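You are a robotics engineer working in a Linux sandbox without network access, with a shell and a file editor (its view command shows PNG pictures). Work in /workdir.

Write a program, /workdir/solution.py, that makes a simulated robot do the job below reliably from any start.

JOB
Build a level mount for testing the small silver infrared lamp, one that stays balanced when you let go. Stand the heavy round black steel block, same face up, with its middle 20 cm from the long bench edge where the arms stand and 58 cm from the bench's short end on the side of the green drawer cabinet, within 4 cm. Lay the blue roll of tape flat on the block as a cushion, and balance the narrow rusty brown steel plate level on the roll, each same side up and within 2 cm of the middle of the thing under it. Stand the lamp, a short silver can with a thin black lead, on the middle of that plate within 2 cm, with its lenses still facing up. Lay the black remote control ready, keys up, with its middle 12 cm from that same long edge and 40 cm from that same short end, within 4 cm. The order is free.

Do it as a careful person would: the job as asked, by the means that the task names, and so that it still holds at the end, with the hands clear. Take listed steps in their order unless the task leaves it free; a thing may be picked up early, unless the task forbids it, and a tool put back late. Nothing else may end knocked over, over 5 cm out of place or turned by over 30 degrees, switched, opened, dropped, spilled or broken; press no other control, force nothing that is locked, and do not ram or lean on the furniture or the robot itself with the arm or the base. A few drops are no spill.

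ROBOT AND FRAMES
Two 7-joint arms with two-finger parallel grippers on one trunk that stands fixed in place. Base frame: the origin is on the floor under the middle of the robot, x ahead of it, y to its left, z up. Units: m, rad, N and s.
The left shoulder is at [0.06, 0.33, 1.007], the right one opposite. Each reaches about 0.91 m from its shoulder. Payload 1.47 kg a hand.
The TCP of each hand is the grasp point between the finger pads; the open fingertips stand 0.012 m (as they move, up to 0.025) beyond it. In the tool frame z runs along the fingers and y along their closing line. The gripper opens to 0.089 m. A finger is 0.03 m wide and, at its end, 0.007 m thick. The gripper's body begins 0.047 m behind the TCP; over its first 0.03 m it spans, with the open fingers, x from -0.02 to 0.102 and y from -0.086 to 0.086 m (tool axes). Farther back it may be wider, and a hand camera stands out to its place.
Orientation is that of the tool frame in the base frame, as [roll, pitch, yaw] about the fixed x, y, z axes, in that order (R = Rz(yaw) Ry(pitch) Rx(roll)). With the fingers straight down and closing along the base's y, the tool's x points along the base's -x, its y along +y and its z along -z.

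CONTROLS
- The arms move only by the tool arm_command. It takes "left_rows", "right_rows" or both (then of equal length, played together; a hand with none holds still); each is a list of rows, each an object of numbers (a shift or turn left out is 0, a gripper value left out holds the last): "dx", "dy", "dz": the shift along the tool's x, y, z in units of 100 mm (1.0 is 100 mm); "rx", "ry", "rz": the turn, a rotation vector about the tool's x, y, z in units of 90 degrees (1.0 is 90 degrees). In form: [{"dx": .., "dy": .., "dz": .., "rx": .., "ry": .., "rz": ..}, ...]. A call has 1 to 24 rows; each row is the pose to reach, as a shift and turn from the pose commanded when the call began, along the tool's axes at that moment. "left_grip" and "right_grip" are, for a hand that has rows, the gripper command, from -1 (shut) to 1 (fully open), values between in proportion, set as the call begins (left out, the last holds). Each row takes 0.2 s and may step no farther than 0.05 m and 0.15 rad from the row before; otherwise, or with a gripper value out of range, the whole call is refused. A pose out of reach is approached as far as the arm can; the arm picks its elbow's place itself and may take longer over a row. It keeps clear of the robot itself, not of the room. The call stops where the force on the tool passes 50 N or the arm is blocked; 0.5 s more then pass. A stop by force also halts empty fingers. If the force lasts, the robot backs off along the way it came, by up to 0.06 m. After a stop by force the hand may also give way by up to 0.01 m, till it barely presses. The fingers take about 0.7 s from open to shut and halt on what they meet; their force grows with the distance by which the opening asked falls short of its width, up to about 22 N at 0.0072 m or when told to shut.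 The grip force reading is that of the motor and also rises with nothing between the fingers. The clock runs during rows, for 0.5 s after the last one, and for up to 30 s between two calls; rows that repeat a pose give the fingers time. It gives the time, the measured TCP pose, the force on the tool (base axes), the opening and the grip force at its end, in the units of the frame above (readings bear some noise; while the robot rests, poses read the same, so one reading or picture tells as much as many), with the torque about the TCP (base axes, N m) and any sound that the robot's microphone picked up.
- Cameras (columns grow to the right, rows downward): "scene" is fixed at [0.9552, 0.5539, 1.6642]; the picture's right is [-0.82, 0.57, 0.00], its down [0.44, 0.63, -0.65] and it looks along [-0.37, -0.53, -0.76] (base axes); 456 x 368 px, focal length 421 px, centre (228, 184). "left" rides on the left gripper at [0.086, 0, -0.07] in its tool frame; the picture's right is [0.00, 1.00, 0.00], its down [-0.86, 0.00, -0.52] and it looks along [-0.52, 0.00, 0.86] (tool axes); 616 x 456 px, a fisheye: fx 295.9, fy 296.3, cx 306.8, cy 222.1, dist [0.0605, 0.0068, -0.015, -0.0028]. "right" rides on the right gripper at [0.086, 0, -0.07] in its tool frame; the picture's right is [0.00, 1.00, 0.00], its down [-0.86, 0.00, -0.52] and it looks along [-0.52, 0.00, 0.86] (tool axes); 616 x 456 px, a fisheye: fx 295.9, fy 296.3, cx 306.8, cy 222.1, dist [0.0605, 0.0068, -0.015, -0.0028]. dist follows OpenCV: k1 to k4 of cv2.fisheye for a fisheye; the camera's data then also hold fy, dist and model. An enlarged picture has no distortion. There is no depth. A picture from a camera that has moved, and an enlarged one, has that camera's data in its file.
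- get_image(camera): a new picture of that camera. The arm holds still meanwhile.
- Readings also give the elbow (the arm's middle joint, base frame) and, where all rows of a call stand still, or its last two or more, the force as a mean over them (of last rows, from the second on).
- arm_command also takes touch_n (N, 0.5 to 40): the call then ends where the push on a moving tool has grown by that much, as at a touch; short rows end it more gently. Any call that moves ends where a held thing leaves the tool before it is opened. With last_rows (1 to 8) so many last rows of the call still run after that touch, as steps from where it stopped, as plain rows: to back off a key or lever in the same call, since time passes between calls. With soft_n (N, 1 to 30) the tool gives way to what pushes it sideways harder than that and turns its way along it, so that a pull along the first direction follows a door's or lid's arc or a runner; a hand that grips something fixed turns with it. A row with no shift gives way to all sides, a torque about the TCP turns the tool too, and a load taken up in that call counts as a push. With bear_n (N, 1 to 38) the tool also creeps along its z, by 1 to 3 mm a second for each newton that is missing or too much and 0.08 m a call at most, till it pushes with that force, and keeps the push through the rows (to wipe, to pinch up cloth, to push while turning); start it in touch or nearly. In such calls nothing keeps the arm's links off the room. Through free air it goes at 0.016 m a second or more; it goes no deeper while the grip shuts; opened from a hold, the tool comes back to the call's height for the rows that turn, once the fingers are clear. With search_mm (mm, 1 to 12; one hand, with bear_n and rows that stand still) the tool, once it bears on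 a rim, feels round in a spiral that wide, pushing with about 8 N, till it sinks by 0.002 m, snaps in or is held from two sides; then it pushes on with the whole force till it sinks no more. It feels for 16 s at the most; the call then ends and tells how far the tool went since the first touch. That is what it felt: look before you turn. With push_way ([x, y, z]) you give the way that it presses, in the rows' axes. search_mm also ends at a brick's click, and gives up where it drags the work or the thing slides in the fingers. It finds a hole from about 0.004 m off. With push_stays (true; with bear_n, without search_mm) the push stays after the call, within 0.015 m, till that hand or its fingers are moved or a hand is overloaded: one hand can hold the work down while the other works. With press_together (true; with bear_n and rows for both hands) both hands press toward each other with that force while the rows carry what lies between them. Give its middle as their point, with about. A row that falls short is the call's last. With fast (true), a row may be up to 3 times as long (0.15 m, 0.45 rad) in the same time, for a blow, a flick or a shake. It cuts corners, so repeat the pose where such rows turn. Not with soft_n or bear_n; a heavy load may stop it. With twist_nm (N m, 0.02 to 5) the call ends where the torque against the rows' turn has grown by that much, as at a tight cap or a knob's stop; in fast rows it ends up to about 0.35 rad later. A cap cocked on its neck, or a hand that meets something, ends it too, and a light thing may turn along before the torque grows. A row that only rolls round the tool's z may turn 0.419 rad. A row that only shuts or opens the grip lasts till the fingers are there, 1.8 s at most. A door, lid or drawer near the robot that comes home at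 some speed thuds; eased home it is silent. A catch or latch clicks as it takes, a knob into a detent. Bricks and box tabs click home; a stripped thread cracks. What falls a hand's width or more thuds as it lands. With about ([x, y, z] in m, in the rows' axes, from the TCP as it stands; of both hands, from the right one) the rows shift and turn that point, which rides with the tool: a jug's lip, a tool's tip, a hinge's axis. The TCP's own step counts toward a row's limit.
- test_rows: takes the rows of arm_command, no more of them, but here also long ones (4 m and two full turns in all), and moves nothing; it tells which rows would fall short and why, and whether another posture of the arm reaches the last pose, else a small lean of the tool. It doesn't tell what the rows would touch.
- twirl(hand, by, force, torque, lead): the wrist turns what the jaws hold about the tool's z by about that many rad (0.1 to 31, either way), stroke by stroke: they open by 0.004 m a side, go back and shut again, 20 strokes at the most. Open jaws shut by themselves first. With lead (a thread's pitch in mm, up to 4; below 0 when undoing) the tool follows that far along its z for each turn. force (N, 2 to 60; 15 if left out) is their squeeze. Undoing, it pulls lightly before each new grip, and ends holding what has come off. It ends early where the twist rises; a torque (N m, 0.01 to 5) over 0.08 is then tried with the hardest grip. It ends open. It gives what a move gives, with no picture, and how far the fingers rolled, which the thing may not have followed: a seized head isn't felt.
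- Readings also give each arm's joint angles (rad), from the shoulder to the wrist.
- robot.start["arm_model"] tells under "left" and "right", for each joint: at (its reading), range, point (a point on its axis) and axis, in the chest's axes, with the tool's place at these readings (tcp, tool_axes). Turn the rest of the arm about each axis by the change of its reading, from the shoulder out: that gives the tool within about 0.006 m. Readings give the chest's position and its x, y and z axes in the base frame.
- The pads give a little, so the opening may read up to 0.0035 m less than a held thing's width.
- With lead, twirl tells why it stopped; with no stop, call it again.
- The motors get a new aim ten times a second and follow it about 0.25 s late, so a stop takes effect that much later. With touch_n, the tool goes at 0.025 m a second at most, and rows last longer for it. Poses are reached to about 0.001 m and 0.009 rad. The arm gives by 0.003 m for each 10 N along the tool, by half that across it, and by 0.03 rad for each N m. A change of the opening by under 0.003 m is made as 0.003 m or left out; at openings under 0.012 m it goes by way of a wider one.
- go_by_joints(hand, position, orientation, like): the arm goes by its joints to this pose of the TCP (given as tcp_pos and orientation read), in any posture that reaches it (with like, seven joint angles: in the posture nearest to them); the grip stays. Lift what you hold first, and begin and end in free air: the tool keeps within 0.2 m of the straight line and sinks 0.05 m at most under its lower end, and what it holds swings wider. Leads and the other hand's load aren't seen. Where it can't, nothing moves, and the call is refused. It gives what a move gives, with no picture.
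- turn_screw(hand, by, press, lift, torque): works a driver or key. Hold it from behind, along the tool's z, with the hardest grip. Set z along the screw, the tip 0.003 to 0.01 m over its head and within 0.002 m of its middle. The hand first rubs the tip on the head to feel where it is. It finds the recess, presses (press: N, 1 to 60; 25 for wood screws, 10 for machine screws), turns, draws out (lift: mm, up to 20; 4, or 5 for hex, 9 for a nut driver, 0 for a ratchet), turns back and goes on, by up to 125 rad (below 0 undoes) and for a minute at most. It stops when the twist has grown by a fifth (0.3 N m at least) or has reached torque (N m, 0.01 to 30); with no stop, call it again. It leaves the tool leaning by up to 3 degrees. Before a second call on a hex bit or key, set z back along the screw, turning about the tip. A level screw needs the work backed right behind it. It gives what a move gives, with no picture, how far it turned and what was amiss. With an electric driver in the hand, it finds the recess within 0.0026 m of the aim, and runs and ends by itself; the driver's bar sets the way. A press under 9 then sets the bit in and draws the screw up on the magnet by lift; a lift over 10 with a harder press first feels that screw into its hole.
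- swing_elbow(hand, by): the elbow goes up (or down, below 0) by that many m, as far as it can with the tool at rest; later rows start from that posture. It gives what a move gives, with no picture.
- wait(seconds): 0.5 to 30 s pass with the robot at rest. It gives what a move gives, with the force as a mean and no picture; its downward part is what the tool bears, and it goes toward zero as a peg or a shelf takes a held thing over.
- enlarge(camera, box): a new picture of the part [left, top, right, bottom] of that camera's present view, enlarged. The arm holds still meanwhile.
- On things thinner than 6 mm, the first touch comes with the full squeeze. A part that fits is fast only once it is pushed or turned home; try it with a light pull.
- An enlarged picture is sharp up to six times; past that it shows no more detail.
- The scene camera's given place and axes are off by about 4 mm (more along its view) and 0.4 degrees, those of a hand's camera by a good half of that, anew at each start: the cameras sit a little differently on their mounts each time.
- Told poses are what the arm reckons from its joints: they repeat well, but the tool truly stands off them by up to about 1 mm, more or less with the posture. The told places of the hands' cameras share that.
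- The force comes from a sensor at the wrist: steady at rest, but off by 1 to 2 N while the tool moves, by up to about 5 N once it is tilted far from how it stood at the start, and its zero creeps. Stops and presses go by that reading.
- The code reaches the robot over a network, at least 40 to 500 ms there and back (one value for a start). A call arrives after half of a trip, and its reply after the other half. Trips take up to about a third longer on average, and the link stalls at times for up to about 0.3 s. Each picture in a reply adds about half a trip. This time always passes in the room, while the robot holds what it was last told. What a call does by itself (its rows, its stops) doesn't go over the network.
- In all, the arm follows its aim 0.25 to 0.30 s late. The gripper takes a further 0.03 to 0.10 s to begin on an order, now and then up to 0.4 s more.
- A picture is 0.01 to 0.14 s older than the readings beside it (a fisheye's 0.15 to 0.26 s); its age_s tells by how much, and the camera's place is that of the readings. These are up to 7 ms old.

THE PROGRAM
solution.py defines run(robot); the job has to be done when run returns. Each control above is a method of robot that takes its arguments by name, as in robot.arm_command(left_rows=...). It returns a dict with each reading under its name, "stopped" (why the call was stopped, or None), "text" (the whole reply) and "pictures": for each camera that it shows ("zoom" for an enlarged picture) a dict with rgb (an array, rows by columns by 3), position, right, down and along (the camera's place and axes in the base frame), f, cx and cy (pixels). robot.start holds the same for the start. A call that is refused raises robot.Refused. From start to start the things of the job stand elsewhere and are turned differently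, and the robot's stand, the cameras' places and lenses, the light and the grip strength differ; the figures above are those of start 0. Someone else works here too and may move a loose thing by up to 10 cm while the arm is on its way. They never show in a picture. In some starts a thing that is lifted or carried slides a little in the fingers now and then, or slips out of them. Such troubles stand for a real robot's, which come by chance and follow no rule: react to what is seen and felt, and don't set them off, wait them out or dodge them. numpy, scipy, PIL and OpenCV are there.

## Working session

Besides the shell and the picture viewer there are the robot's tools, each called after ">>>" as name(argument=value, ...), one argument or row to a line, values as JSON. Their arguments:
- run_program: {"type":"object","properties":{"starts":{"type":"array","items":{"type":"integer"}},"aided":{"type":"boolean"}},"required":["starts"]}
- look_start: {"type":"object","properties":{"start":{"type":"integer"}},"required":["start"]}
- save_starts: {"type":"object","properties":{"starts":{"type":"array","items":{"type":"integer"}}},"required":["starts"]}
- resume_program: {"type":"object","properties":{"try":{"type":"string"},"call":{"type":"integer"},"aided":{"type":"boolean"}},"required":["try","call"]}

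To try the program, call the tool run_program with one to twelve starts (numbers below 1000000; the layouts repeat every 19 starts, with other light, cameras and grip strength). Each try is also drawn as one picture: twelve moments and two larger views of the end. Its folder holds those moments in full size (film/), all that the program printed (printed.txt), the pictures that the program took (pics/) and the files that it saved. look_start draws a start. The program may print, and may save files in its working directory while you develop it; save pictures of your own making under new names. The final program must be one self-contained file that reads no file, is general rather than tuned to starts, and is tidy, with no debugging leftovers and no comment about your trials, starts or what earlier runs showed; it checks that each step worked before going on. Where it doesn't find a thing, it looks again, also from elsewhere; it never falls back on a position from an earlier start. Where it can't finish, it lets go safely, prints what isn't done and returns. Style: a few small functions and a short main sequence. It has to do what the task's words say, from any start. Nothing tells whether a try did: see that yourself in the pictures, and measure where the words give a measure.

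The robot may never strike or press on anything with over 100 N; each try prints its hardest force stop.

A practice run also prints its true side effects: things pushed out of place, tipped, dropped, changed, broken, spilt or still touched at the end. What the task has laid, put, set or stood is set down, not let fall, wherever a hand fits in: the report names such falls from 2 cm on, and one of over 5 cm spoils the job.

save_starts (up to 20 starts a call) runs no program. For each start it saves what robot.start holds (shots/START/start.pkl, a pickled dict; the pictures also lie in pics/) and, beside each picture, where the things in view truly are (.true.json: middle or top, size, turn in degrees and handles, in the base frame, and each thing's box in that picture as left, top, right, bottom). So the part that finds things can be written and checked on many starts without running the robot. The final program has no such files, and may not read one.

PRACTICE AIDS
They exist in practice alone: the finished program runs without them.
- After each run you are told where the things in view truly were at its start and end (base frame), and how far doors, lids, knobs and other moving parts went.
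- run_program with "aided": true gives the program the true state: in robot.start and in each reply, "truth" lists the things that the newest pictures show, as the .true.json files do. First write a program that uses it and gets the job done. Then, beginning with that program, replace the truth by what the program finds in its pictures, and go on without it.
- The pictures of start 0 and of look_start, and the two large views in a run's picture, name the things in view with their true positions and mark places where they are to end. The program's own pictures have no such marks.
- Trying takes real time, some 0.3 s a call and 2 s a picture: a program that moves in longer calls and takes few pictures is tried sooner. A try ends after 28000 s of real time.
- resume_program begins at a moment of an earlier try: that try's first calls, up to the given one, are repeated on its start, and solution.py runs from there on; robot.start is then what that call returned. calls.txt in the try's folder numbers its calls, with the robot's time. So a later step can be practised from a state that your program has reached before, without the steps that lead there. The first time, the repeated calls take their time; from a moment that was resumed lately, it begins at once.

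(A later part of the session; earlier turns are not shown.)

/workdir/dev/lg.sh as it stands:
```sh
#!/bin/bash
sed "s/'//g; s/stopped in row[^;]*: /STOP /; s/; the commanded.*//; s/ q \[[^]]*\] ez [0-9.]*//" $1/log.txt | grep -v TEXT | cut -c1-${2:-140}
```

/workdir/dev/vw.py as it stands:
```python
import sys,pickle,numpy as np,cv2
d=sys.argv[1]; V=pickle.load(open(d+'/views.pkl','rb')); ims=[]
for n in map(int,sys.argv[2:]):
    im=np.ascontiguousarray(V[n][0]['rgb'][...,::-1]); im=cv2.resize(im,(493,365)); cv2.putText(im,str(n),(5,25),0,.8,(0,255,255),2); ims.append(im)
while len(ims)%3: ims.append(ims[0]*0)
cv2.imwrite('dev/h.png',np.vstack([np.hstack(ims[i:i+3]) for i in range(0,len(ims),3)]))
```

>>> run_program(
  starts=[17,24,31,35,20,21],
  aided=true,
)

```text
start 17: the program ran to its end; ended at 308 s after 157 calls; force stops 0; side effects: none; picture: runs/016_start17/film.png
truly, at the start (base frame, m): round steel block middle [0.701, 0.027, 0.88], turned -111.0 degrees; test area top [0.56, -0.08, 0.86], turned -90.0 degrees; insulating tape middle [0.693, -0.086, 0.872], turned -73.0 degrees; rusty steel plate middle [0.486, -0.032, 0.863], turned -90.0 degrees; infrared lamp middle [0.668, 0.277, 0.895], turned -90.0 degrees; remote control middle [0.747, 0.212, 0.866], turned -90.0 degrees; pink power jack middle [0.436, 0.251, 0.866], turned -169.0 degrees; camera stand middle [0.498, 0.244, 0.893], turned to -0.0 degrees (shut 0.0, open 70.0); camera B2 video jack middle [0.437, 0.265, 0.867], turned 180.0 degrees; black power lead middle [0.464, 0.256, 0.869]; black video lead middle [0.464, 0.262, 0.868]; extension jack middle [0.486, 0.143, 0.866], turned 173.0 degrees; wing nut middle [0.525, 0.239, 0.873], turned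 to -0.0 degrees (shut 0.0, open 90.0); bullet camera middle [0.539, 0.285, 0.892], turned -104.0 degrees; extension plug middle [0.531, 0.115, 0.865], turned -14.0 degrees; black extension lead middle [0.547, 0.188, 0.863]
truly, at the end (base frame, m): round steel block middle [0.629, 0.031, 0.877], turned -111.0 degrees; test area top [0.56, -0.08, 0.86], turned -90.0 degrees; insulating tape middle [0.627, 0.031, 0.903], turned -81.0 degrees; rusty steel plate middle [0.624, 0.03, 0.916], turned -126.0 degrees; infrared lamp middle [0.625, 0.034, 0.953], turned -90.0 degrees; remote control middle [0.549, -0.148, 0.866], turned -121.0 degrees; marker pen middle [0.478, -0.41, 0.869], turned -87.0 degrees; camera B1 video jack middle [0.49, 0.466, 0.867], turned 67.0 degrees; white terminal plug middle [0.516, 0.544, 0.889], turned 123.0 degrees; red power jack middle [0.497, 0.478, 0.867], turned 142.0 degrees; big hank's outer power plug middle [0.52, 0.527, 0.887], turned 91.0 degrees; small hook middle [0.459, 0.626, 0.886], turned -90.0 degrees; camera stand middle [0.517, 0.369, 0.891], turned to 4.6 degrees (shut 0.0, open 70.0); thin black lead middle [0.478, 0.629, 0.889]; big hank's outer white video plug middle [0.537, 0.544, 0.89], turned 75.0 degrees; thin white lead middle [0.505, 0.594, 0.883]
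truly, parts that move: camera stand turns from 0 (shut) to 70 (open) degrees: -0 at the start, -0 to 4.6 on the way, 4.6 at the end; wing nut turns from 0 (shut) to 90 (open) degrees: -0 at the start, -0 to -0 on the way, 0 at the end; recorder switch turns from -12 (shut) to 12 (open) degrees: -12 at the start, -12 to -12 on the way, -12 at the end; erase button slides from 0 (shut) to 2 (open) mm: -0 at the start, -0 to -0 on the way, -0 at the end; snapshot button slides from 0 (shut) to 2 (open) mm: -0 at the start, -0 to -0 on the way, -0 at the end; record button slides from 0 (shut) to 2 (open) mm: -0 at the start, -0 to -0 on the way, -0 at the end; wing nut turns from 0 (shut) to 90 (open) degrees: -0 at the start, -0 to -0 on the way, -0 at the end; wing nut turns from 0 (shut) to 90 (open) degrees: 0 at the start, 0 to 0 on the way, 0 at the end
Everything is in place.
tilts [0, 0, 0, 1, 0]

start 24: the simulator could not run this start; take another

start 31: the program ran to its end; ended at 1349 s after 912 calls; force stops 0; side effects: tape doesn't lie flat; picture: runs/016_start31/film.png
truly, at the start (base frame, m): round steel block middle [0.639, -0.096, 0.881], turned 8.0 degrees; test area top [0.51, -0.08, 0.86], turned -90.0 degrees; insulating tape middle [0.798, -0.165, 0.872], turned -104.0 degrees; rusty steel plate middle [0.522, -0.141, 0.863], turned -90.0 degrees; infrared lamp middle [0.618, 0.277, 0.895], turned -90.0 degrees; remote control middle [0.697, 0.212, 0.866], turned -90.0 degrees; camera stand middle [0.448, 0.244, 0.893], turned to -0.0 degrees (shut 0.0, open 70.0); extension jack middle [0.436, 0.143, 0.866], turned 173.0 degrees; pink power jack middle [0.386, 0.251, 0.866], turned -169.0 degrees;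 black power lead middle [0.414, 0.256, 0.869]; camera B2 video jack middle [0.387, 0.265, 0.867], turned 180.0 degrees; black video lead middle [0.414, 0.262, 0.868]; wing nut middle [0.475, 0.239, 0.873], turned to -0.0 degrees (shut 0.0, open 90.0); extension plug middle [0.481, 0.115, 0.865], turned -14.0 degrees; black extension lead middle [0.497, 0.188, 0.863]; bullet camera middle [0.489, 0.285, 0.892], turned -104.0 degrees
truly, at the end (base frame, m): round steel block middle [0.576, 0.033, 0.877], turned 7.0 degrees; test area top [0.51, -0.08, 0.86], turned -90.0 degrees; insulating tape middle [0.788, -0.167, 0.89], turned -165.0 degrees; rusty steel plate middle [0.574, -0.18, 0.863], turned -142.0 degrees; infrared lamp middle [0.618, 0.277, 0.895], turned -90.0 degrees; remote control middle [0.486, -0.136, 0.866], turned -119.0 degrees; white terminal plug middle [0.466, 0.544, 0.889], turned 123.0 degrees; big hank's outer power plug middle [0.47, 0.527, 0.887], turned 91.0 degrees; marker pen middle [0.428, -0.41, 0.869], turned -87.0 degrees; camera B1 video jack middle [0.44, 0.466, 0.867], turned 67.0 degrees; red power jack middle [0.447, 0.478, 0.867], turned 142.0 degrees; suction cup middle [0.425, 0.597, 0.885], turned -90.0 degrees; camera stand middle [0.467, 0.369, 0.891], turned to 4.6 degrees (shut 0.0, open 70.0); wing nut middle [0.496, 0.362, 0.91], turned to 0.0 degrees (shut 0.0, open 90.0); thin white lead middle [0.494, 0.521, 0.889]; big hank's outer white video plug middle [0.487, 0.544, 0.89], turned 75.0 degrees
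truly, parts that move: camera stand turns from 0 (shut) to 70 (open) degrees: -0 at the start, -0 to 4.6 on the way, 4.6 at the end; wing nut turns from 0 (shut) to 90 (open) degrees: -0 at the start, -0 to -0 on the way, 0 at the end; recorder switch turns from -12 (shut) to 12 (open) degrees: -12 at the start, -12 to -12 on the way, -12 at the end; erase button slides from 0 (shut) to 2 (open) mm: -0 at the start, -0 to -0 on the way, -0 at the end; snapshot button slides from 0 (shut) to 2 (open) mm: -0 at the start, -0 to -0 on the way, -0 at the end; wing nut turns from 0 (shut) to 90 (open) degrees: -0 at the start, -0 to -0 on the way, -0 at the end; wing nut turns from 0 (shut) to 90 (open) degrees: 0 at the start, 0 to 0 on the way, 0 at the end; lamp bracket turns from 0 (shut) to 80 (open) degrees: 0 at the start, 0 to 0 on the way, 0 at the end
Giving up a step: the roll of tape couldn't be brought to its place
Not in place: roll of tape, steel plate, infrared lamp
tilts [0, 90, 0, 0, 0]

start 35: the program ran to its end; ended at 278 s after 152 calls; force stops 0; side effects: none; picture: runs/016_start35/film.png
truly, at the start (base frame, m): round steel block middle [0.619, -0.009, 0.88], turned 56.0 degrees; test area top [0.51, -0.08, 0.86], turned -90.0 degrees; insulating tape middle [0.741, -0.039, 0.873], turned -145.0 degrees; rusty steel plate middle [0.454, -0.096, 0.863], turned -90.0 degrees; infrared lamp middle [0.618, 0.277, 0.895], turned -90.0 degrees; remote control middle [0.697, 0.212, 0.866], turned -90.0 degrees; camera stand middle [0.448, 0.244, 0.893], turned to -0.0 degrees (shut 0.0, open 70.0); extension jack middle [0.436, 0.143, 0.866], turned 173.0 degrees; pink power jack middle [0.386, 0.251, 0.866], turned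 -169.0 degrees; black power lead middle [0.414, 0.256, 0.869]; camera B2 video jack middle [0.387, 0.265, 0.867], turned 180.0 degrees; black video lead middle [0.414, 0.262, 0.868]; wing nut middle [0.475, 0.239, 0.873], turned to -0.0 degrees (shut 0.0, open 90.0); extension plug middle [0.481, 0.115, 0.865], turned -14.0 degrees; bullet camera middle [0.489, 0.285, 0.892], turned -104.0 degrees; black extension lead middle [0.497, 0.188, 0.863]
truly, at the end (base frame, m): round steel block middle [0.577, 0.033, 0.877], turned 57.0 degrees; test area top [0.51, -0.08, 0.86], turned -90.0 degrees; insulating tape middle [0.58, 0.03, 0.903], turned -147.0 degrees; rusty steel plate middle [0.582, 0.03, 0.916], turned -36.0 degrees; infrared lamp middle [0.581, 0.036, 0.953], turned -89.0 degrees; remote control middle [0.496, -0.147, 0.866], turned -120.0 degrees; white terminal plug middle [0.466, 0.544, 0.889], turned 123.0 degrees; big hank's outer power plug middle [0.47, 0.527, 0.887], turned 91.0 degrees; marker pen middle [0.428, -0.41, 0.869], turned -87.0 degrees; camera B1 video jack middle [0.44, 0.466, 0.867], turned 67.0 degrees; red power jack middle [0.447, 0.478, 0.867], turned 142.0 degrees; camera stand middle [0.467, 0.369, 0.891], turned to 4.6 degrees (shut 0.0, open 70.0); wing nut middle [0.496, 0.362, 0.91], turned to 0.0 degrees (shut 0.0, open 90.0); big hank's outer white video plug middle [0.487, 0.544, 0.89], turned 75.0 degrees; thin white lead middle [0.506, 0.513, 0.892]; small hook middle [0.409, 0.626, 0.886], turned -90.0 degrees
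truly, parts that move: camera stand turns from 0 (shut) to 70 (open) degrees: -0 at the start, -0 to 4.6 on the way, 4.6 at the end; wing nut turns from 0 (shut) to 90 (open) degrees: -0 at the start, -0 to -0 on the way, 0 at the end; recorder switch turns from -12 (shut) to 12 (open) degrees: -12 at the start, -12 to -12 on the way, -12 at the end; erase button slides from 0 (shut) to 2 (open) mm: -0 at the start, -0 to -0 on the way, -0 at the end; snapshot button slides from 0 (shut) to 2 (open) mm: -0 at the start, -0 to -0 on the way, -0 at the end; wing nut turns from 0 (shut) to 90 (open) degrees: -0 at the start, -0 to -0 on the way, -0 at the end; wing nut turns from 0 (shut) to 90 (open) degrees: 0 at the start, 0 to 0 on the way, 0 at the end; lamp bracket turns from 0 (shut) to 80 (open) degrees: 0 at the start, 0 to 0.1 on the way, 0.1 at the end
Everything is in place.
tilts [0, 0, 0, 0, 0]

start 20: the program ran to its end; ended at 272 s after 156 calls; force stops 0; side effects: none; picture: runs/016_start20/film.png
truly, at the start (base frame, m): round steel block middle [0.592, -0.536, 0.879], turned 48.0 degrees; test area top [0.375, -0.417, 0.86], turned -135.0 degrees; insulating tape middle [0.487, -0.565, 0.873], turned -83.0 degrees; rusty steel plate middle [0.405, -0.438, 0.863], turned -135.0 degrees; infrared lamp middle [0.703, -0.241, 0.895], turned -135.0 degrees; remote control middle [0.714, -0.343, 0.866], turned -135.0 degrees; recorder switch middle [0.369, -0.642, 0.887], turned to -12.0 degrees (shut -12.0, open 12.0); black video test lead middle [0.549, -0.605, 0.874]; erase button middle [0.366, -0.684, 0.911], slid to -0.0 (shut 0.0, open 0.002); pink power jack middle [0.521, -0.095, 0.866], turned 146.0 degrees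; camera B2 video jack middle [0.532, -0.086, 0.867], turned 135.0 degrees; camera stand middle [0.56, -0.144, 0.893], turned to -0.0 degrees (shut 0.0, open 70.0); snapshot button middle [0.392, -0.71, 0.911], slid to -0.0 (shut 0.0, open 0.002); extension jack middle [0.48, -0.207, 0.866], turned 128.0 degrees; record button middle [0.417, -0.735, 0.911], slid to -0.0 (shut 0.0, open 0.002); plug-in adapter middle [0.66, -0.404, 0.879], turned -135.0 degrees
truly, at the end (base frame, m): round steel block middle [0.504, -0.387, 0.877], turned 48.0 degrees; test area top [0.375, -0.417, 0.86], turned -135.0 degrees; insulating tape middle [0.504, -0.389, 0.903], turned -66.0 degrees; rusty steel plate middle [0.5, -0.39, 0.916], turned -171.0 degrees; infrared lamp middle [0.501, -0.387, 0.953], turned -135.0 degrees; remote control middle [0.319, -0.459, 0.866], turned -134.0 degrees; lamp bracket middle [0.501, -0.387, 0.928], turned to -0.6 degrees (shut 0.0, open 80.0); recorder switch middle [0.369, -0.642, 0.887], turned to -12.0 degrees (shut -12.0, open 12.0); erase button middle [0.366, -0.684, 0.911], slid to -0.0 (shut 0.0, open 0.002); snapshot button middle [0.392, -0.71, 0.911], slid to -0.0 (shut 0.0, open 0.002); coupler's grey jack middle [0.186, -0.61, 0.867], turned 45.0 degrees; record button middle [0.417, -0.735, 0.911], slid to -0.0 (shut 0.0, open 0.002); test recorder middle [0.382, -0.757, 0.962], turned 135.0 degrees; video coupler lead middle [0.202, -0.676, 0.863]; black video test lead middle [0.544, -0.61, 0.874]; coupler's green jack middle [0.136, -0.659, 0.867], turned -135.0 degrees
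truly, parts that move: recorder switch turns from -12 (shut) to 12 (open) degrees: -12 at the start, -12 to -12 on the way, -12 at the end; erase button slides from 0 (shut) to 2 (open) mm: -0 at the start, -0 to -0 on the way, -0 at the end; camera stand turns from 0 (shut) to 70 (open) degrees: -0 at the start, -0 to -0 on the way, -0 at the end; snapshot button slides from 0 (shut) to 2 (open) mm: -0 at the start, -0 to -0 on the way, -0 at the end; record button slides from 0 (shut) to 2 (open) mm: -0 at the start, -0 to -0 on the way, -0 at the end; wing nut turns from 0 (shut) to 90 (open) degrees: -0 at the start, -0 to -0 on the way, 0 at the end; snapshot key slides from 0 (shut) to 1 (open) mm: -0 at the start, -0 to -0 on the way, -0 at the end; lamp bracket turns from 0 (shut) to 80 (open) degrees: 0 at the start, -0.6 to 0 on the way, -0.6 at the end
Everything is in place.
tilts [0, 0, 0, 1, 0]

start 21: the program ran to its end; ended at 287 s after 173 calls; force stops 0; side effects: recorder switch was changed; picture: runs/016_start21/film.png
truly, at the start (base frame, m): round steel block middle [0.466, -0.49, 0.877], turned 63.0 degrees; test area top [0.304, -0.417, 0.86], turned -135.0 degrees; insulating tape middle [0.526, -0.649, 0.872], turned 68.0 degrees; rusty steel plate middle [0.246, -0.447, 0.863], turned -135.0 degrees; infrared lamp middle [0.633, -0.241, 0.895], turned -135.0 degrees; remote control middle [0.643, -0.343, 0.866], turned -135.0 degrees; pink power jack middle [0.451, -0.095, 0.866], turned 146.0 degrees; camera B2 video jack middle [0.461, -0.086, 0.867], turned 135.0 degrees; camera stand middle [0.489, -0.144, 0.893], turned to -0.0 degrees (shut 0.0, open 70.0); black power lead middle [0.474, -0.111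, 0.869]; black video lead middle [0.478, -0.108, 0.868]; wing nut middle [0.505, -0.166, 0.873], turned to -0.0 degrees (shut 0.0, open 90.0); extension jack middle [0.41, -0.207, 0.866], turned 128.0 degrees; black video test lead middle [0.476, -0.606, 0.874]; recorder switch middle [0.299, -0.642, 0.887], turned to -12.0 degrees (shut -12.0, open 12.0); bullet camera middle [0.548, -0.144, 0.892], turned -149.0 degrees
truly, at the end (base frame, m): round steel block middle [0.431, -0.389, 0.877], turned 66.0 degrees; test area top [0.304, -0.417, 0.86], turned -135.0 degrees; insulating tape middle [0.432, -0.39, 0.903], turned 68.0 degrees; rusty steel plate middle [0.431, -0.391, 0.916], turned -172.0 degrees; infrared lamp middle [0.433, -0.388, 0.953], turned -135.0 degrees; remote control middle [0.248, -0.46, 0.866], turned -135.0 degrees; lamp bracket middle [0.433, -0.388, 0.928], turned to 0.7 degrees (shut 0.0, open 80.0); recorder switch middle [0.298, -0.642, 0.887], turned to 12.0 degrees (shut -12.0, open 12.0); erase button middle [0.296, -0.684, 0.911], slid to -0.0 (shut 0.0, open 0.002); snapshot button middle [0.321, -0.71, 0.911], slid to -0.0 (shut 0.0, open 0.002); black video test lead middle [0.475, -0.607, 0.874]; record button middle [0.347, -0.735, 0.911], slid to -0.0 (shut 0.0, open 0.002); test recorder middle [0.311, -0.757, 0.962], turned 135.0 degrees; extension plug middle [0.422, -0.259, 0.865], turned -59.0 degrees; black power lead middle [0.512, -0.28, 0.889]; coupler's grey jack middle [0.115, -0.61, 0.867], turned 45.0 degrees
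truly, parts that move: camera stand turns from 0 (shut) to 70 (open) degrees: -0 at the start, -0 to -0 on the way, -0 at the end; wing nut turns from 0 (shut) to 90 (open) degrees: -0 at the start, -0 to -0 on the way, 0 at the end; recorder switch turns from -12 (shut) to 12 (open) degrees: -12 at the start, -12 to 12 on the way, 12 at the end; erase button slides from 0 (shut) to 2 (open) mm: -0 at the start, -0 to -0 on the way, -0 at the end; snapshot button slides from 0 (shut) to 2 (open) mm: -0 at the start, -0 to -0 on the way, -0 at the end; record button slides from 0 (shut) to 2 (open) mm: -0 at the start, -0 to -0 on the way, -0 at the end; snapshot key slides from 0 (shut) to 1 (open) mm: -0 at the start, -0 to -0 on the way, -0 at the end; slow key slides from 0 (shut) to 1 (open) mm: -0 at the start, -0 to -0 on the way, -0 at the end
Everything is in place.
tilts [0, 0, 0, 1, 0]
```

```bash
cd /workdir && dev/lg.sh runs/016_start31 170 | sed -n 1,110p
```

```text
10.0    r 4  [0.4197, -0.3977, 1.1853] F [0.2, 0.1, 0.0] w 0.0888  
13.4    r 8  [0.5391, -0.1152, 1.1373] F [0.3, 0.0, -0.1] w 0.0888  
16.6    r 11  [0.3238, -0.4742, 1.1788] F [0.0, 0.2, -0.3] w 0.0888  
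19.2    l 9  [0.5372, 0.2122, 1.1385] F [-0.1, -0.1, -0.3] w 0.0888  
19.2 match 6 steel block r 0.36 base 0.86 score 0.79 ([0.64, -0.093], 0) (err, [1.0, 3.0], z, 0.863, tilt, 0)
19.2 match 7 steel block r 0.36 base 0.86 score 0.83 ([0.636, -0.096], 0) (err, [-3.0, -0.0], z, 0.863, tilt, 0)
19.2 match 6 roll of tape r 0.36 base 0.86 score 0.76 ([0.799, -0.162], 0) (err, [1.0, 3.0], z, 0.859, tilt, 5)
19.2 match 7 roll of tape r 0.36 base 0.86 score 0.72 ([0.797, -0.164], 0) (err, [-1.0, 1.0], z, 0.859, tilt, 5)
19.2 match 6 steel plate r 0.36 base 0.86 score 0.81 ([0.523, -0.136], 82) (err, [1.0, 5.0], z, 0.86, tilt, 0)
19.2 match 7 steel plate r 0.36 base 0.86 score 0.8 ([0.519, -0.138], 81) (err, [-3.0, 3.0], z, 0.86, tilt, 0)
19.2 match 6 remote control r 0.36 base 0.86 score 0.79 ([0.698, 0.214], 0) (err, [1.0, 2.0], z, 0.86, tilt, 0)
19.2 match 7 remote control r 0.36 base 0.86 score 0.87 ([0.694, 0.215], 0) (err, [-3.0, 3.0], z, 0.86, tilt, 0)
19.2 match 6 infrared lamp r 0.36 base 0.86 score 0.45 ([0.619, 0.272], 62) (err, [1.0, -5.0], z, 0.873, tilt, 0)
19.2 match 7 infrared lamp r 0.36 base 0.86 score 0.59 ([0.614, 0.279], 62) (err, [-4.0, 2.0], z, 0.873, tilt, 0)
27.0    l 9  [0.3227, 0.4744, 1.1764] F [0.6, 0.0, -0.2] w 0.0888  
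30.8    r 15  [0.7619, -0.1687, 1.0061] F [0.3, 0.1, -0.3] w 0.0888  
32.4    r 1  [0.7628, -0.17, 1.0096] F [0.3, 0.0, 0.0] w 0.0888  
32.4 match 8 roll of tape r 0.16 base 0.86 score 0.83 ([0.799, -0.163], 0) (err, [1.0, 2.0], z, 0.859, tilt, 5)
32.4 match 8 roll of tape r 0.16 base 0.894 score 0.0 None None
34.8    r 7  [0.5402, -0.0663, 1.117] F [0.1, 0.2, 0.2] w 0.0888  
34.8 PLAN roll of tape right yaw/lean/end [15.0, 25.0, 45.0] off 0.0 lift 0.905 end [0.677, -0.182] cpu 0.1
36.4    r 3 {right_grip: 0.9325842696629212} [0.5406, -0.0664, 1.1169] F [0.4, 0.0, 0.0] w 0.0859  
38.8    r 8  [0.7958, -0.1629, 1.0084] F [0.6, -0.1, -0.5] w 0.0859  
39.8    r 2  [0.7955, -0.1643, 0.9463] F [0.0, 0.2, 0.0] w 0.0859  
39.8 match 10 roll of tape r 0.04 base 0.86 score 0.85 ([0.799, -0.164], 0) (err, [1.0, 1.0], z, 0.859, tilt, 5)
41.8    r 6 {touch_n: 6} [0.7956, -0.1652, 0.9192] F [0.2, 0.1, 0.0] w 0.0859  
44.0    r 8 {touch_n: 6} [0.7951, -0.1647, 0.8906] F [0.2, 0.0, 0.0] w 0.0859  
44.0 match 11 roll of tape r 0.04 base 0.86 score 0.85 ([0.798, -0.164], 0) (err, [0.0, 1.0], z, 0.859, tilt, 5)
46.0    r 3 {right_grip: -1.0} [0.7951, -0.1647, 0.891] F [0.3, 0.0, 0.0] w 0.0192  
47.9    r 3 {right_grip: 0.9325842696629212} [0.7951, -0.1647, 0.8909] F [0.3, 0.0, -0.1] w 0.0856  
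47.9 SAY Trying again: the fingers didnt close on the sides of the roll of tape
49.6    r 5  [0.7947, -0.1636, 1.01] F [0.4, 0.2, -0.1] w 0.0856  
51.3    r 1  [0.7631, -0.1707, 1.0088] F [0.3, 0.1, 0.1] w 0.0856  
51.3 match 12 roll of tape r 0.16 base 0.86 score 0.0 None None
51.3 match 12 roll of tape r 0.16 base 0.894 score 0.0 None None
53.7    r 4  [0.6702, -0.142, 1.116] F [0.4, 0.1, 0.1] w 0.0856  
55.4    r 1  [0.6689, -0.1375, 1.1173] F [0.2, 0.1, -0.1] w 0.0856  
55.4 match 13 roll of tape r 0.3 base 0.86 score 0.24 ([0.797, -0.402], 0) (err, [9.0, -235.0], z, 0.852, tilt, 90)
55.4 match 13 roll of tape r 0.3 base 0.894 score 0.35 ([0.857, -0.38], 0) (err, [69.0, -213.0], z, 0.852, tilt, 90)
58.1    r 5  [0.6746, 0.0523, 1.1164] F [0.1, 0.1, 0.0] w 0.0856  
58.1 match 14 roll of tape r 0.3 base 0.86 score 0.73 ([0.793, -0.178], 0) (err, [5.0, -11.0], z, 0.852, tilt, 90)
58.1 match 14 roll of tape r 0.3 base 0.894 score 0.43 ([0.782, -0.148], 0) (err, [-6.0, 19.0], z, 0.852, tilt, 90)
61.4    r 7  [0.7567, -0.1843, 1.0091] F [0.3, -0.1, 0.0] w 0.0856  
61.4 match 15 roll of tape r 0.16 base 0.86 score 0.0 None None
61.4 match 15 roll of tape r 0.16 base 0.894 score 0.0 None None
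64.6    r 8  [0.4846, -0.1468, 1.1199] F [0.1, 0.0, -0.3] w 0.0856  
64.6 match 16 roll of tape r 0.3 base 0.86 score 0.0 None None
64.6 match 16 roll of tape r 0.3 base 0.894 score 0.2 ([0.714, -0.347], 0) (err, [-74.0, -180.0], z, 0.852, tilt, 90)
67.7    r 10  [0.322, -0.4749, 1.1767] F [0.5, 0.3, -0.7] w 0.0856  
71.3    l 11  [0.4879, 0.0937, 1.117] F [0.1, -0.2, -0.1] w 0.0888  
71.3 match 17 roll of tape r 0.3 base 0.86 score 0.0 None None
71.3 match 17 roll of tape r 0.3 base 0.894 score 0.0 None None
74.6    l 7  [0.6671, 0.2749, 1.1173] F [0.0, -0.1, -0.1] w 0.0888  
74.6 match 18 roll of tape r 0.3 base 0.86 score 0.0 None None
74.6 match 18 roll of tape r 0.3 base 0.894 score 0.0 None None
77.4    l 5  [0.4742, 0.2788, 1.1207] F [0.3, 0.0, 0.0] w 0.0888  
77.4 match 19 roll of tape r 0.3 base 0.86 score 0.0 None None
77.4 match 19 roll of tape r 0.3 base 0.894 score 0.0 None None
77.4 SAY Trying again: the roll of tape wasnt found
80.5    l 7  [0.3247, 0.4742, 1.1768] F [0.1, 0.1, -0.2] w 0.0888  
84.2    r 15  [0.7635, -0.1705, 1.0093] F [0.6, -0.3, 0.3] w 0.0856  
84.2 match 20 roll of tape r 0.16 base 0.86 score 0.0 None None
84.2 match 20 roll of tape r 0.16 base 0.894 score 0.0 None None
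86.0    r 4  [0.6684, -0.1379, 1.1158] F [0.3, 0.4, -0.4] w 0.0856  
86.0 match 21 roll of tape r 0.3 base 0.86 score 0.29 ([0.808, -0.402], 0) (err, [20.0, -235.0], z, 0.852, tilt, 90)
86.0 match 21 roll of tape r 0.3 base 0.894 score 0.34 ([0.862, -0.379], 0) (err, [74.0, -212.0], z, 0.852, tilt, 90)
88.2    r 5  [0.6747, 0.0538, 1.116] F [0.4, 0.2, 0.2] w 0.0856  
88.2 match 22 roll of tape r 0.3 base 0.86 score 0.73 ([0.793, -0.176], 0) (err, [5.0, -9.0], z, 0.852, tilt, 90)
88.2 match 22 roll of tape r 0.3 base 0.894 score 0.44 ([0.782, -0.147], 0) (err, [-6.0, 20.0], z, 0.852, tilt, 90)
91.4    r 7  [0.7578, -0.185, 1.0098] F [0.1, 0.0, 0.0] w 0.0856  
91.4 match 23 roll of tape r 0.16 base 0.86 score 0.0 None None
91.4 match 23 roll of tape r 0.16 base 0.894 score 0.0 None None
94.6    r 8  [0.4842, -0.1467, 1.1188] F [0.0, 0.1, 0.1] w 0.0856  
94.6 match 24 roll of tape r 0.3 base 0.86 score 0.0 None None
94.6 match 24 roll of tape r 0.3 base 0.894 score 0.18 ([0.721, -0.357], 0) (err, [-67.0, -190.0], z, 0.852, tilt, 90)
97.6    r 10  [0.3238, -0.4743, 1.1791] F [0.5, 0.1, 0.3] w 0.0856  
101.2    l 11  [0.488, 0.0953, 1.1193] F [-0.1, 0.1, -0.1] w 0.0888  
101.2 match 25 roll of tape r 0.3 base 0.86 score 0.0 None None
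101.2 match 25 roll of tape r 0.3 base 0.894 score 0.0 None None
104.4    l 7  [0.6669, 0.2743, 1.1162] F [0.1, 0.1, -0.3] w 0.0888  
104.4 match 26 roll of tape r 0.3 base 0.86 score 0.0 None None
104.4 match 26 roll of tape r 0.3 base 0.894 score 0.0 None None
106.5    l 5  [0.4732, 0.2798, 1.1217] F [0.2, -0.1, 0.4] w 0.0888  
106.5 match 27 roll of tape r 0.3 base 0.86 score 0.0 None None
106.5 match 27 roll of tape r 0.3 base 0.894 score 0.0 None None
106.5 SAY Trying again: the roll of tape wasnt found
109.7    l 7  [0.3253, 0.4738, 1.1772] F [-0.2, -0.1, 0.0] w 0.0888  
113.9    r 14  [0.7618, -0.1733, 1.0083] F [0.2, 0.0, 0.0] w 0.0856  
113.9 match 28 roll of tape r 0.16 base 0.86 score 0.0 None None
113.9 match 28 roll of tape r 0.16 base 0.894 score 0.0 None None
116.3    r 4  [0.6708, -0.1381, 1.1156] F [0.4, -0.1, 0.0] w 0.0856  
116.3 match 29 roll of tape r 0.3 base 0.86 score 0.27 ([0.777, -0.404], 0) (err, [-11.0, -237.0], z, 0.852, tilt, 90)
116.3 match 29 roll of tape r 0.3 base 0.894 score 0.34 ([0.86, -0.381], 0) (err, [72.0, -214.0], z, 0.852, tilt, 90)
119.1    r 5  [0.6744, 0.0534, 1.1167] F [0.3, 0.0, 0.1] w 0.0856  
119.1 match 30 roll of tape r 0.3 base 0.86 score 0.73 ([0.793, -0.179], 0) (err, [5.0, -12.0], z, 0.852, tilt, 90)
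119.1 match 30 roll of tape r 0.3 base 0.894 score 0.44 ([0.782, -0.149], 0) (err, [-6.0, 18.0], z, 0.852, tilt, 90)
122.5    r 7  [0.7567, -0.1856, 1.0085] F [0.2, 0.0, 0.0] w 0.0856  
122.5 match 31 roll of tape r 0.16 base 0.86 score 0.0 None None
122.5 match 31 roll of tape r 0.16 base 0.894 score 0.0 None None
125.0    r 8  [0.4832, -0.1467, 1.1179] F [0.4, 0.0, -0.4] w 0.0856  
125.0 match 32 roll of tape r 0.3 base 0.86 score 0.0 None None
125.0 match 32 roll of tape r 0.3 base 0.894 score 0.17 ([0.713, -0.346], 0) (err, [-75.0, -179.0], z, 0.852, tilt, 90)
128.8    r 10  [0.3265, -0.474, 1.1793] F [0.3, 0.2, 0.1] w 0.0856  
130.4    r 1  [0.3226, -0.4735, 1.1769] F [0.3, 0.1, 0.0] w 0.0856  
133.3    l 11  [0.4875, 0.0921, 1.1163] F [0.2, -0.2, 0.0] w 0.0888  
133.3 match 33 roll of tape r 0.3 base 0.86 score 0.0 None None
133.3 match 33 roll of tape r 0.3 base 0.894 score 0.0 None None
136.5    l 7  [0.6661, 0.2768, 1.1169] F [0.3, 0.1, -0.3] w 0.0888  
136.5 match 34 roll of tape r 0.3 base 0.86 score 0.0 None None
136.5 match 34 roll of tape r 0.3 base 0.894 score 0.0 None None
```

View /workdir/runs/016_start31/film.png

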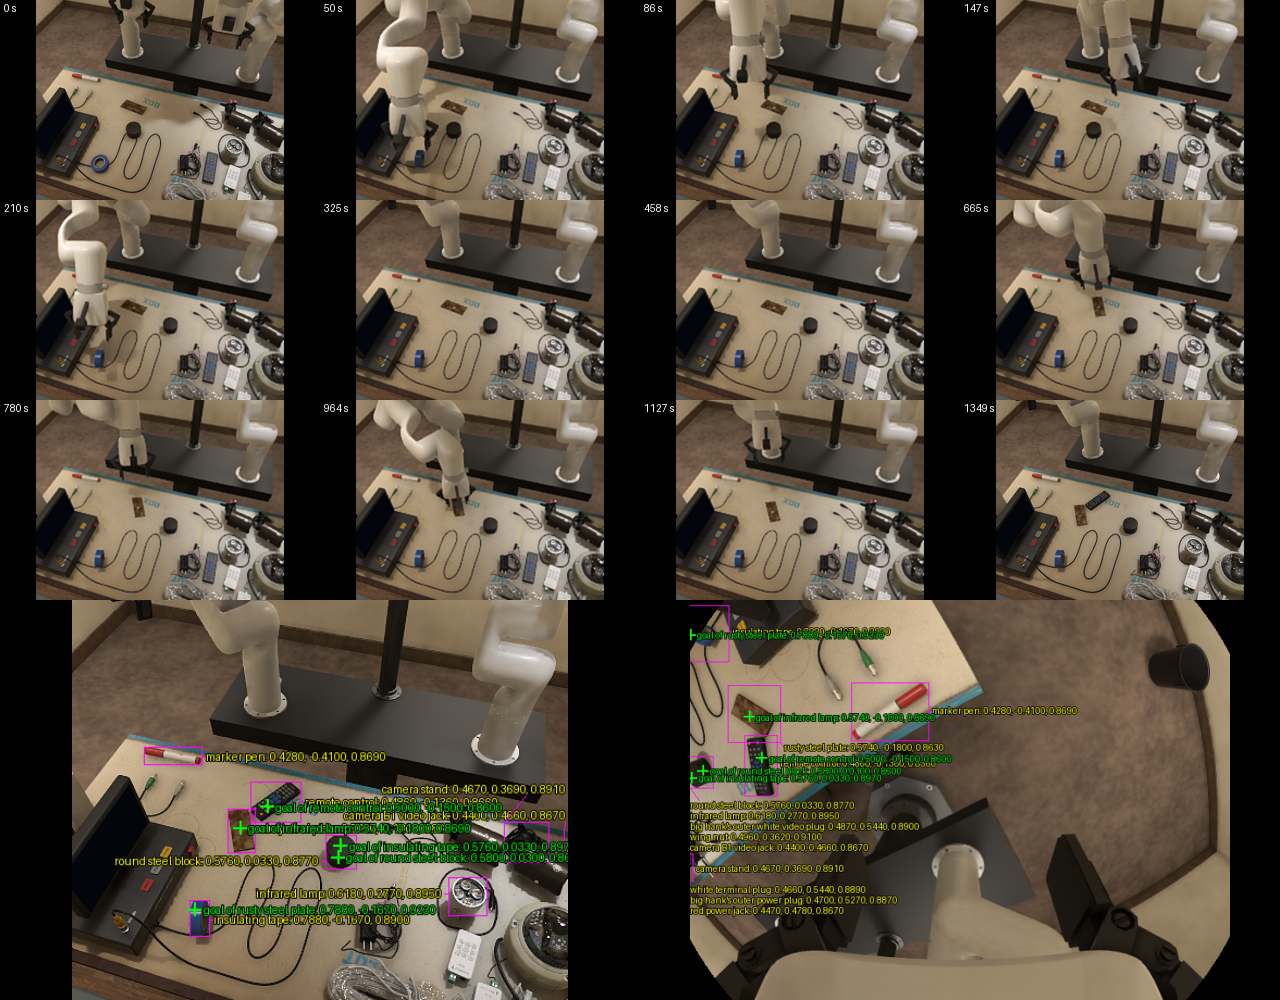

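```bash
cd /workdir && python3 dev/vw.py runs/016_start31 8 10 11 12; grep -h -B1 -A3 "right_grip': -1\|left_grip': -1" runs/0{06,07,08,15,16}*/log.txt | grep -o "grip': -1.0} .* w [0-9.]*" | awk '{print $NF}' | sort -n | uniq -c | tr '\n' ' '
```

```text
     10 0.0       1 0.0031       1 0.0192       6 0.0391       5 0.0392       6 0.0393       2 0.0395       1 0.0396       4 0.0427      37 0.0428      11 0.0429       1 0.043       1 0.0432       1 0.0433       1 0.0567       1 0.0571       4 0.0573       1 0.0574       1 0.0575       4 0.0576       4 0.0577       1 0.0579       3 0.058       2 0.0581       1 0.0585       2 0.0588       1 0.0596       1 0.0597       1 0.0598       3 0.0601       1 0.0603       2 0.0605       6 0.0607       8 0.0608       4 0.0609       2 0.0611       2 0.0612       1 0.0614       1 0.0615       5 0.0616       1 0.0617       3 0.0619       4 0.062       4 0.0624       1 0.0627       1 0.0632       1 0.0636       1 0.0645       1 0.0667       1 0.0668       1 0.0672       1 0.0673 
```

View /workdir/dev/h.png

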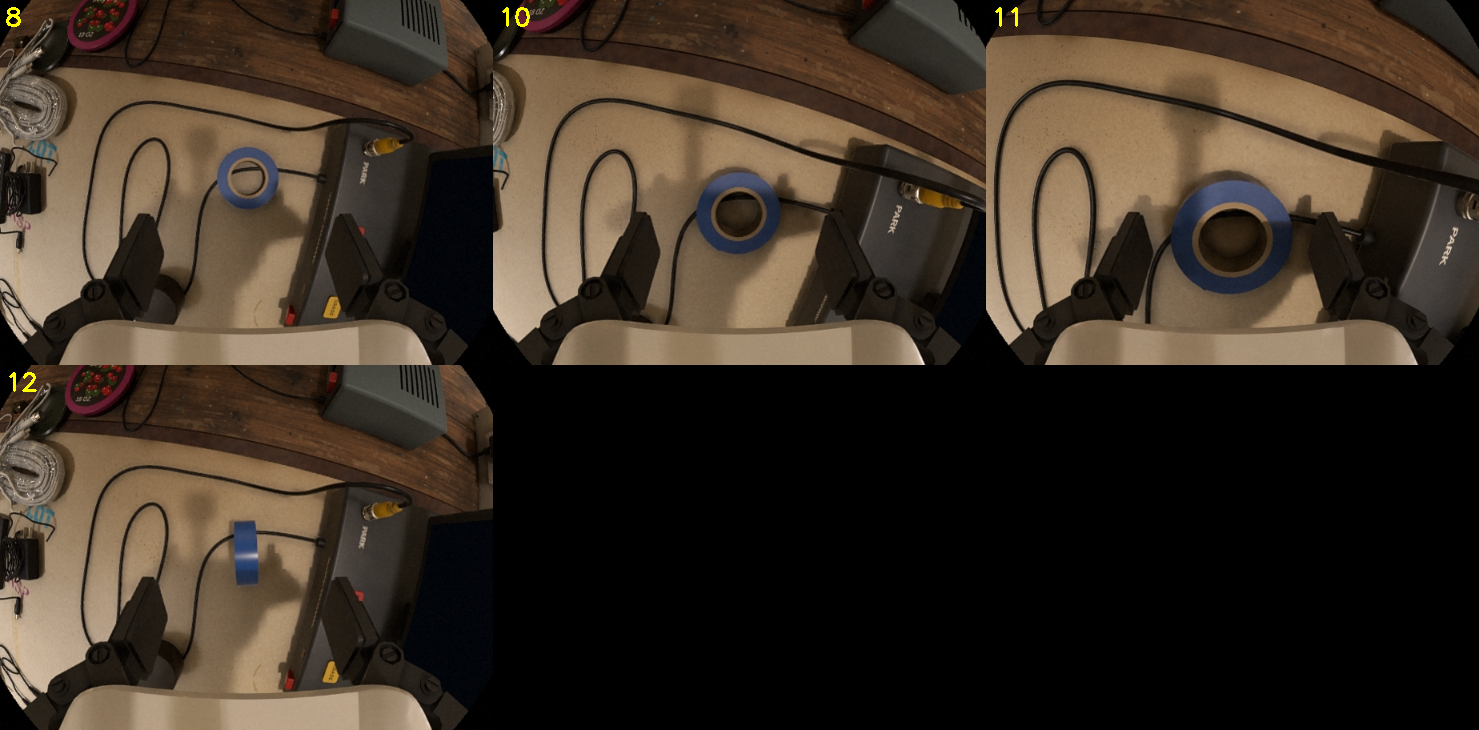

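```bash
cd /workdir && dev/lg.sh runs/016_start21 150 | grep -v "match" | sed -n 5,100p
```

```text
29.1    r 8  [0.3138, -0.421, 1.1289] F [0.1, -0.1, -0.3] w 0.0888  
30.2    r 1  [0.3127, -0.4231, 1.1318] F [0.2, 0.0, 0.1] w 0.0888  
30.2 PLAN roll of tape right yaw/lean/end [-45.0, 0.0, -60.0] off 0.0 lift 0.905 end [0.351, -0.61] cpu 0.1
32.0    r 3 {right_grip: 0.9325842696629212} [0.3127, -0.4229, 1.1315] F [0.3, -0.1, 0.0] w 0.0859  
35.3    r 9  [0.5276, -0.6473, 1.0113] F [0.2, -0.2, -0.3] w 0.0859  
37.1    r 2  [0.528, -0.6475, 0.9402] F [0.3, -0.3, -0.2] w 0.0859  
39.4    r 6 {touch_n: 6} [0.5275, -0.6482, 0.9138] F [0.3, -0.3, -0.1] w 0.0859  
41.5    r 7 {touch_n: 6} [0.526, -0.6486, 0.8868] F [0.3, -0.1, -0.1] w 0.0859  
43.5    r 3 {right_grip: -1.0} [0.5261, -0.6486, 0.8873] F [0.2, -0.1, 0.1] w 0.0619  
45.0    r 4  [0.5264, -0.6472, 0.9307] F [0.1, -0.3, -1.0] w 0.0619  
48.1    r 12  [0.3511, -0.6102, 0.9303] F [0.1, -0.1, -0.7] w 0.0619  
50.4    r 8 {touch_n: 4} [0.3509, -0.6099, 0.899] F [0.3, -0.3, -0.3] w 0.0619  
53.4    r 18 {touch_n: 3} [0.3513, -0.6105, 0.8874] F [0.1, -0.3, 0.1] w 0.0619 STOP the force on the tool changed by as much as was asked
54.9    r 3 {right_grip: 0.9325842696629212} [0.3514, -0.6092, 0.8877] F [1.3, 1.6, -0.1] w 0.0857  
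56.6    r 5  [0.3506, -0.6095, 0.9357] F [0.2, -0.3, -0.1] w 0.0859  [(heard, click)]
58.1    r 4  [0.3511, -0.6092, 1.0103] F [0.1, -0.1, -0.5] w 0.0859  
60.2    r 7  [0.415, -0.4708, 1.0331] F [0.1, -0.2, -0.3] w 0.0859  
61.8    r 3  [0.368, -0.3796, 1.0693] F [0.2, -0.4, 0.3] w 0.0859  
61.8 PLAN steel block right yaw/lean/end [-15.0, 0.0, -15.0] off 0.0 lift 0.905 end [0.431, -0.389] cpu 0.1
63.8    r 3 {right_grip: 0.8426966292134832} [0.3683, -0.3799, 1.0694] F [0.5, -0.4, -0.4] w 0.0821  
66.1    r 4  [0.4667, -0.4888, 1.0109] F [0.0, -0.5, -0.5] w 0.0821  
68.0    r 2  [0.468, -0.4906, 0.9441] F [0.3, -0.1, -0.1] w 0.0821  
69.7    r 3 {touch_n: 6} [0.4663, -0.4892, 0.9306] F [0.3, -0.3, -0.2] w 0.0821  
72.6    r 11 {touch_n: 6} [0.4671, -0.4889, 0.8898] F [0.4, -0.1, -0.2] w 0.0821  
74.6    r 3 {right_grip: -1.0} [0.4673, -0.4895, 0.8902] F [0.3, -0.3, -0.1] w 0.0571  
76.5    r 4  [0.4666, -0.4896, 0.9354] F [0.3, -0.5, 0.1] w 0.0 STOP the held thing left the tool
76.5 SAY Trying again: the steel block slipped out of the fingers
78.0    r 4  [0.4664, -0.4898, 1.0098] F [0.4, -0.5, -0.2] w 0.0  
79.9    r 3 {right_grip: 1.0} [0.4667, -0.4899, 1.0102] F [0.5, -0.2, -0.3] w 0.0888  
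81.4    r 4  [0.4141, -0.4695, 1.0327] F [0.2, -0.3, -0.2] w 0.0888  
83.0    r 3  [0.3688, -0.3796, 1.0687] F [0.4, -0.5, -0.4] w 0.0888  
83.0 PLAN steel block right yaw/lean/end [-15.0, 0.0, -15.0] off 0.0 lift 0.905 end [0.431, -0.389] cpu 0.1
85.2    r 3 {right_grip: 0.8426966292134832} [0.3688, -0.3797, 1.0687] F [0.5, -0.3, -0.2] w 0.0821  
87.5    r 4  [0.4653, -0.4897, 1.0107] F [0.1, -0.2, -0.4] w 0.0821  
88.7    r 2  [0.4647, -0.4906, 0.9453] F [0.1, -0.1, -0.5] w 0.0821  
91.3    r 4 {touch_n: 6} [0.4653, -0.4894, 0.9293] F [-0.1, -0.5, 0.1] w 0.0821  
94.1    r 10 {touch_n: 6} [0.4641, -0.4902, 0.8901] F [0.2, 0.0, -0.2] w 0.0821  
96.1    r 3 {right_grip: -1.0} [0.4641, -0.4902, 0.8901] F [0.1, -0.7, 0.4] w 0.0581  
97.6    r 4  [0.4649, -0.4893, 0.9353] F [0.3, -0.4, -7.2] w 0.0571  
99.7    r 7  [0.4309, -0.3896, 0.9354] F [0.2, -0.5, -7.2] w 0.0571  
102.2    r 9 {touch_n: 4} [0.4318, -0.3893, 0.9016] F [0.0, -0.3, -6.8] w 0.0571  
105.0    r 17 {touch_n: 3} [0.431, -0.3886, 0.8903] F [0.6, -0.4, -6.6] w 0.0571 STOP the force on the tool changed by as much as was asked
106.6    r 3 {right_grip: 0.8426966292134832} [0.4317, -0.3888, 0.8906] F [0.3, -0.3, 0.0] w 0.0821  
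108.5    r 6  [0.4311, -0.389, 0.95] F [0.1, -0.4, -0.5] w 0.0821  
109.8    r 3  [0.4312, -0.389, 1.0105] F [0.4, -0.3, -0.5] w 0.0821  
111.3    r 3 {right_grip: 1.0} [0.4311, -0.3893, 1.0104] F [0.2, -0.2, -0.6] w 0.0888  
112.7    r 3  [0.369, -0.3783, 1.0368] F [0.3, 0.0, -0.8] w 0.0888  
114.8    r 6  [0.3074, -0.5695, 1.021] F [-0.2, 0.0, -0.4] w 0.0888  
114.8 PLAN roll of tape right yaw/lean/end [-30.0, 0.0, -15.0] off 0.0 lift 0.909 end [0.432, -0.388] cpu 0.1
116.7    r 3 {right_grip: 0.9325842696629212} [0.3075, -0.5686, 1.0204] F [0.2, -0.3, -0.2] w 0.0859  
118.2    r 4  [0.3523, -0.6112, 1.0106] F [0.0, -0.1, 0.0] w 0.0859  
119.3    r 2  [0.3492, -0.6116, 0.9409] F [-0.2, -0.5, 0.0] w 0.0859  
121.5    r 6 {touch_n: 6} [0.3526, -0.6112, 0.9146] F [0.1, -0.8, 0.1] w 0.0859  
123.9    r 8 {touch_n: 6} [0.3516, -0.6098, 0.8867] F [0.1, -0.1, -0.3] w 0.0859  
125.9    r 3 {right_grip: -1.0} [0.3511, -0.61, 0.8865] F [0.0, -0.2, -0.5] w 0.0617  
127.7    r 5  [0.3515, -0.6107, 0.9352] F [0.0, -0.2, -0.8] w 0.0617  
130.0    r 8  [0.3726, -0.468, 0.9343] F [0.0, -0.4, -0.8] w 0.0617  
132.4    r 7  [0.4321, -0.3895, 0.9346] F [0.0, -0.2, -0.8] w 0.0617  
133.3    r 1 {touch_n: 4} [0.4321, -0.3904, 0.9322] F [0.0, 0.0, -0.5] w 0.0617  
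136.2    r 18 {touch_n: 3} [0.4318, -0.3901, 0.9202] F [0.3, -0.4, 0.1] w 0.0617 STOP the force on the tool changed by as much as was asked
138.0    r 3 {right_grip: 0.9325842696629212} [0.4318, -0.3901, 0.9202] F [0.2, -0.3, -0.2] w 0.0857  
139.7    r 5  [0.4316, -0.3904, 0.9684] F [-0.4, -0.2, -0.6] w 0.0857  
140.8    r 2  [0.4316, -0.3906, 1.0095] F [0.2, -0.3, -0.8] w 0.0857  
142.1    r 3  [0.3693, -0.3796, 1.0566] F [0.1, -0.3, -0.4] w 0.0857  
144.3    r 5  [0.1946, -0.4092, 1.0129] F [0.2, -0.2, -0.2] w 0.0857  
144.3 PLAN steel plate right yaw/lean/end [36.0, 0.0, -0.0] off 0.0 lift 0.928 end [0.433, -0.39] cpu 0.3
146.7    r 3 {right_grip: 0.4943820224719102} [0.1944, -0.4095, 1.0128] F [-0.1, 0.0, -0.3] w 0.0665  
149.4    r 10  [0.2477, -0.4464, 1.0099] F [-0.2, -0.3, -0.2] w 0.0665  
150.5    r 2  [0.2477, -0.4456, 0.9377] F [-0.2, -0.2, -0.4] w 0.0665  
153.0    r 7 {touch_n: 6} [0.248, -0.4453, 0.9054] F [0.3, 0.0, -0.1] w 0.0665  
155.1    r 6 {touch_n: 6} [0.2477, -0.4452, 0.8827] F [0.2, -0.2, -0.4] w 0.0665  
157.2    r 3 {right_grip: -1.0} [0.2481, -0.445, 0.8838] F [-0.8, 0.4, 2.6] w 0.0427  
159.1    r 6  [0.247, -0.4447, 0.9517] F [0.3, -0.2, -1.8] w 0.0427  
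161.5    r 8  [0.3969, -0.4845, 0.9507] F [0.2, 0.3, -2.0] w 0.0427  
163.9    r 7  [0.4332, -0.3902, 0.9511] F [0.2, -0.3, -1.9] w 0.0427  
164.8    r 1 {touch_n: 4} [0.4326, -0.391, 0.9488] F [0.2, 0.4, -1.6] w 0.0427  
167.7    r 18 {touch_n: 3} [0.4329, -0.3905, 0.9373] F [0.1, 0.1, 0.1] w 0.0427 STOP the force on the tool changed by as much as was asked
169.2    r 3 {right_grip: 0.4943820224719102} [0.4329, -0.3905, 0.9373] F [0.2, 0.0, 0.1] w 0.0665  
170.8    r 4  [0.4327, -0.3903, 0.9785] F [0.0, 0.1, 0.1] w 0.0665  
171.9    r 2  [0.4323, -0.3901, 1.0096] F [0.3, -0.3, -0.2] w 0.0665  
173.4    r 3 {right_grip: 1.0} [0.4324, -0.3901, 1.0096] F [0.2, -0.1, -0.1] w 0.0888  
174.7    r 3  [0.3708, -0.3812, 1.0623] F [0.0, -0.2, -0.2] w 0.0888  
177.4    r 7  [0.6036, -0.3404, 1.0046] F [-0.1, 0.0, 0.4] w 0.0888  
178.8    r 1  [0.6028, -0.3403, 1.0101] F [0.7, -0.4, -0.1] w 0.0888  
181.9    r 11  [0.1937, -0.4215, 1.0701] F [0.0, 0.0, -0.2] w 0.0888  
181.9 PLAN remote control right yaw/lean/end [-45.0, 0.0, -45.0] off -0.024 lift 0.934 end [0.248, -0.46] cpu 0.3
184.3    r 3 {right_grip: 0.2808988764044944} [0.1938, -0.4215, 1.0701] F [0.0, -0.1, -0.3] w 0.0569  
187.7    r 12  [0.6274, -0.3272, 1.0076] F [0.0, 0.0, -0.3] w 0.0569  
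188.6    r 1  [0.6279, -0.3255, 1.0104] F [0.0, 0.1, -0.4] w 0.0569  
189.7    r 2  [0.6286, -0.3258, 0.9409] F [-0.1, -0.2, 0.0] w 0.0569  
191.9    r 6 {touch_n: 6} [0.627, -0.3254, 0.9107] F [-0.1, 0.0, 0.1] w 0.0569  
194.0    r 7 {touch_n: 6} [0.6267, -0.326, 0.8853] F [0.3, 0.1, 0.0] w 0.0569  
195.9    r 3 {right_grip: -1.0} [0.6272, -0.326, 0.8859] F [0.3, 0.0, 0.0] w 0.0391  
198.0    r 7  [0.6269, -0.3262, 0.9588] F [0.1, 0.0, -1.2] w 0.0391  
203.7    r 24  [0.2611, -0.4321, 0.9576] F [0.2, -0.2, -1.0] w 0.0391  
205.0    r 3  [0.2302, -0.4432, 0.9586] F [-0.1, -0.5, -0.5] w 0.0391  
```

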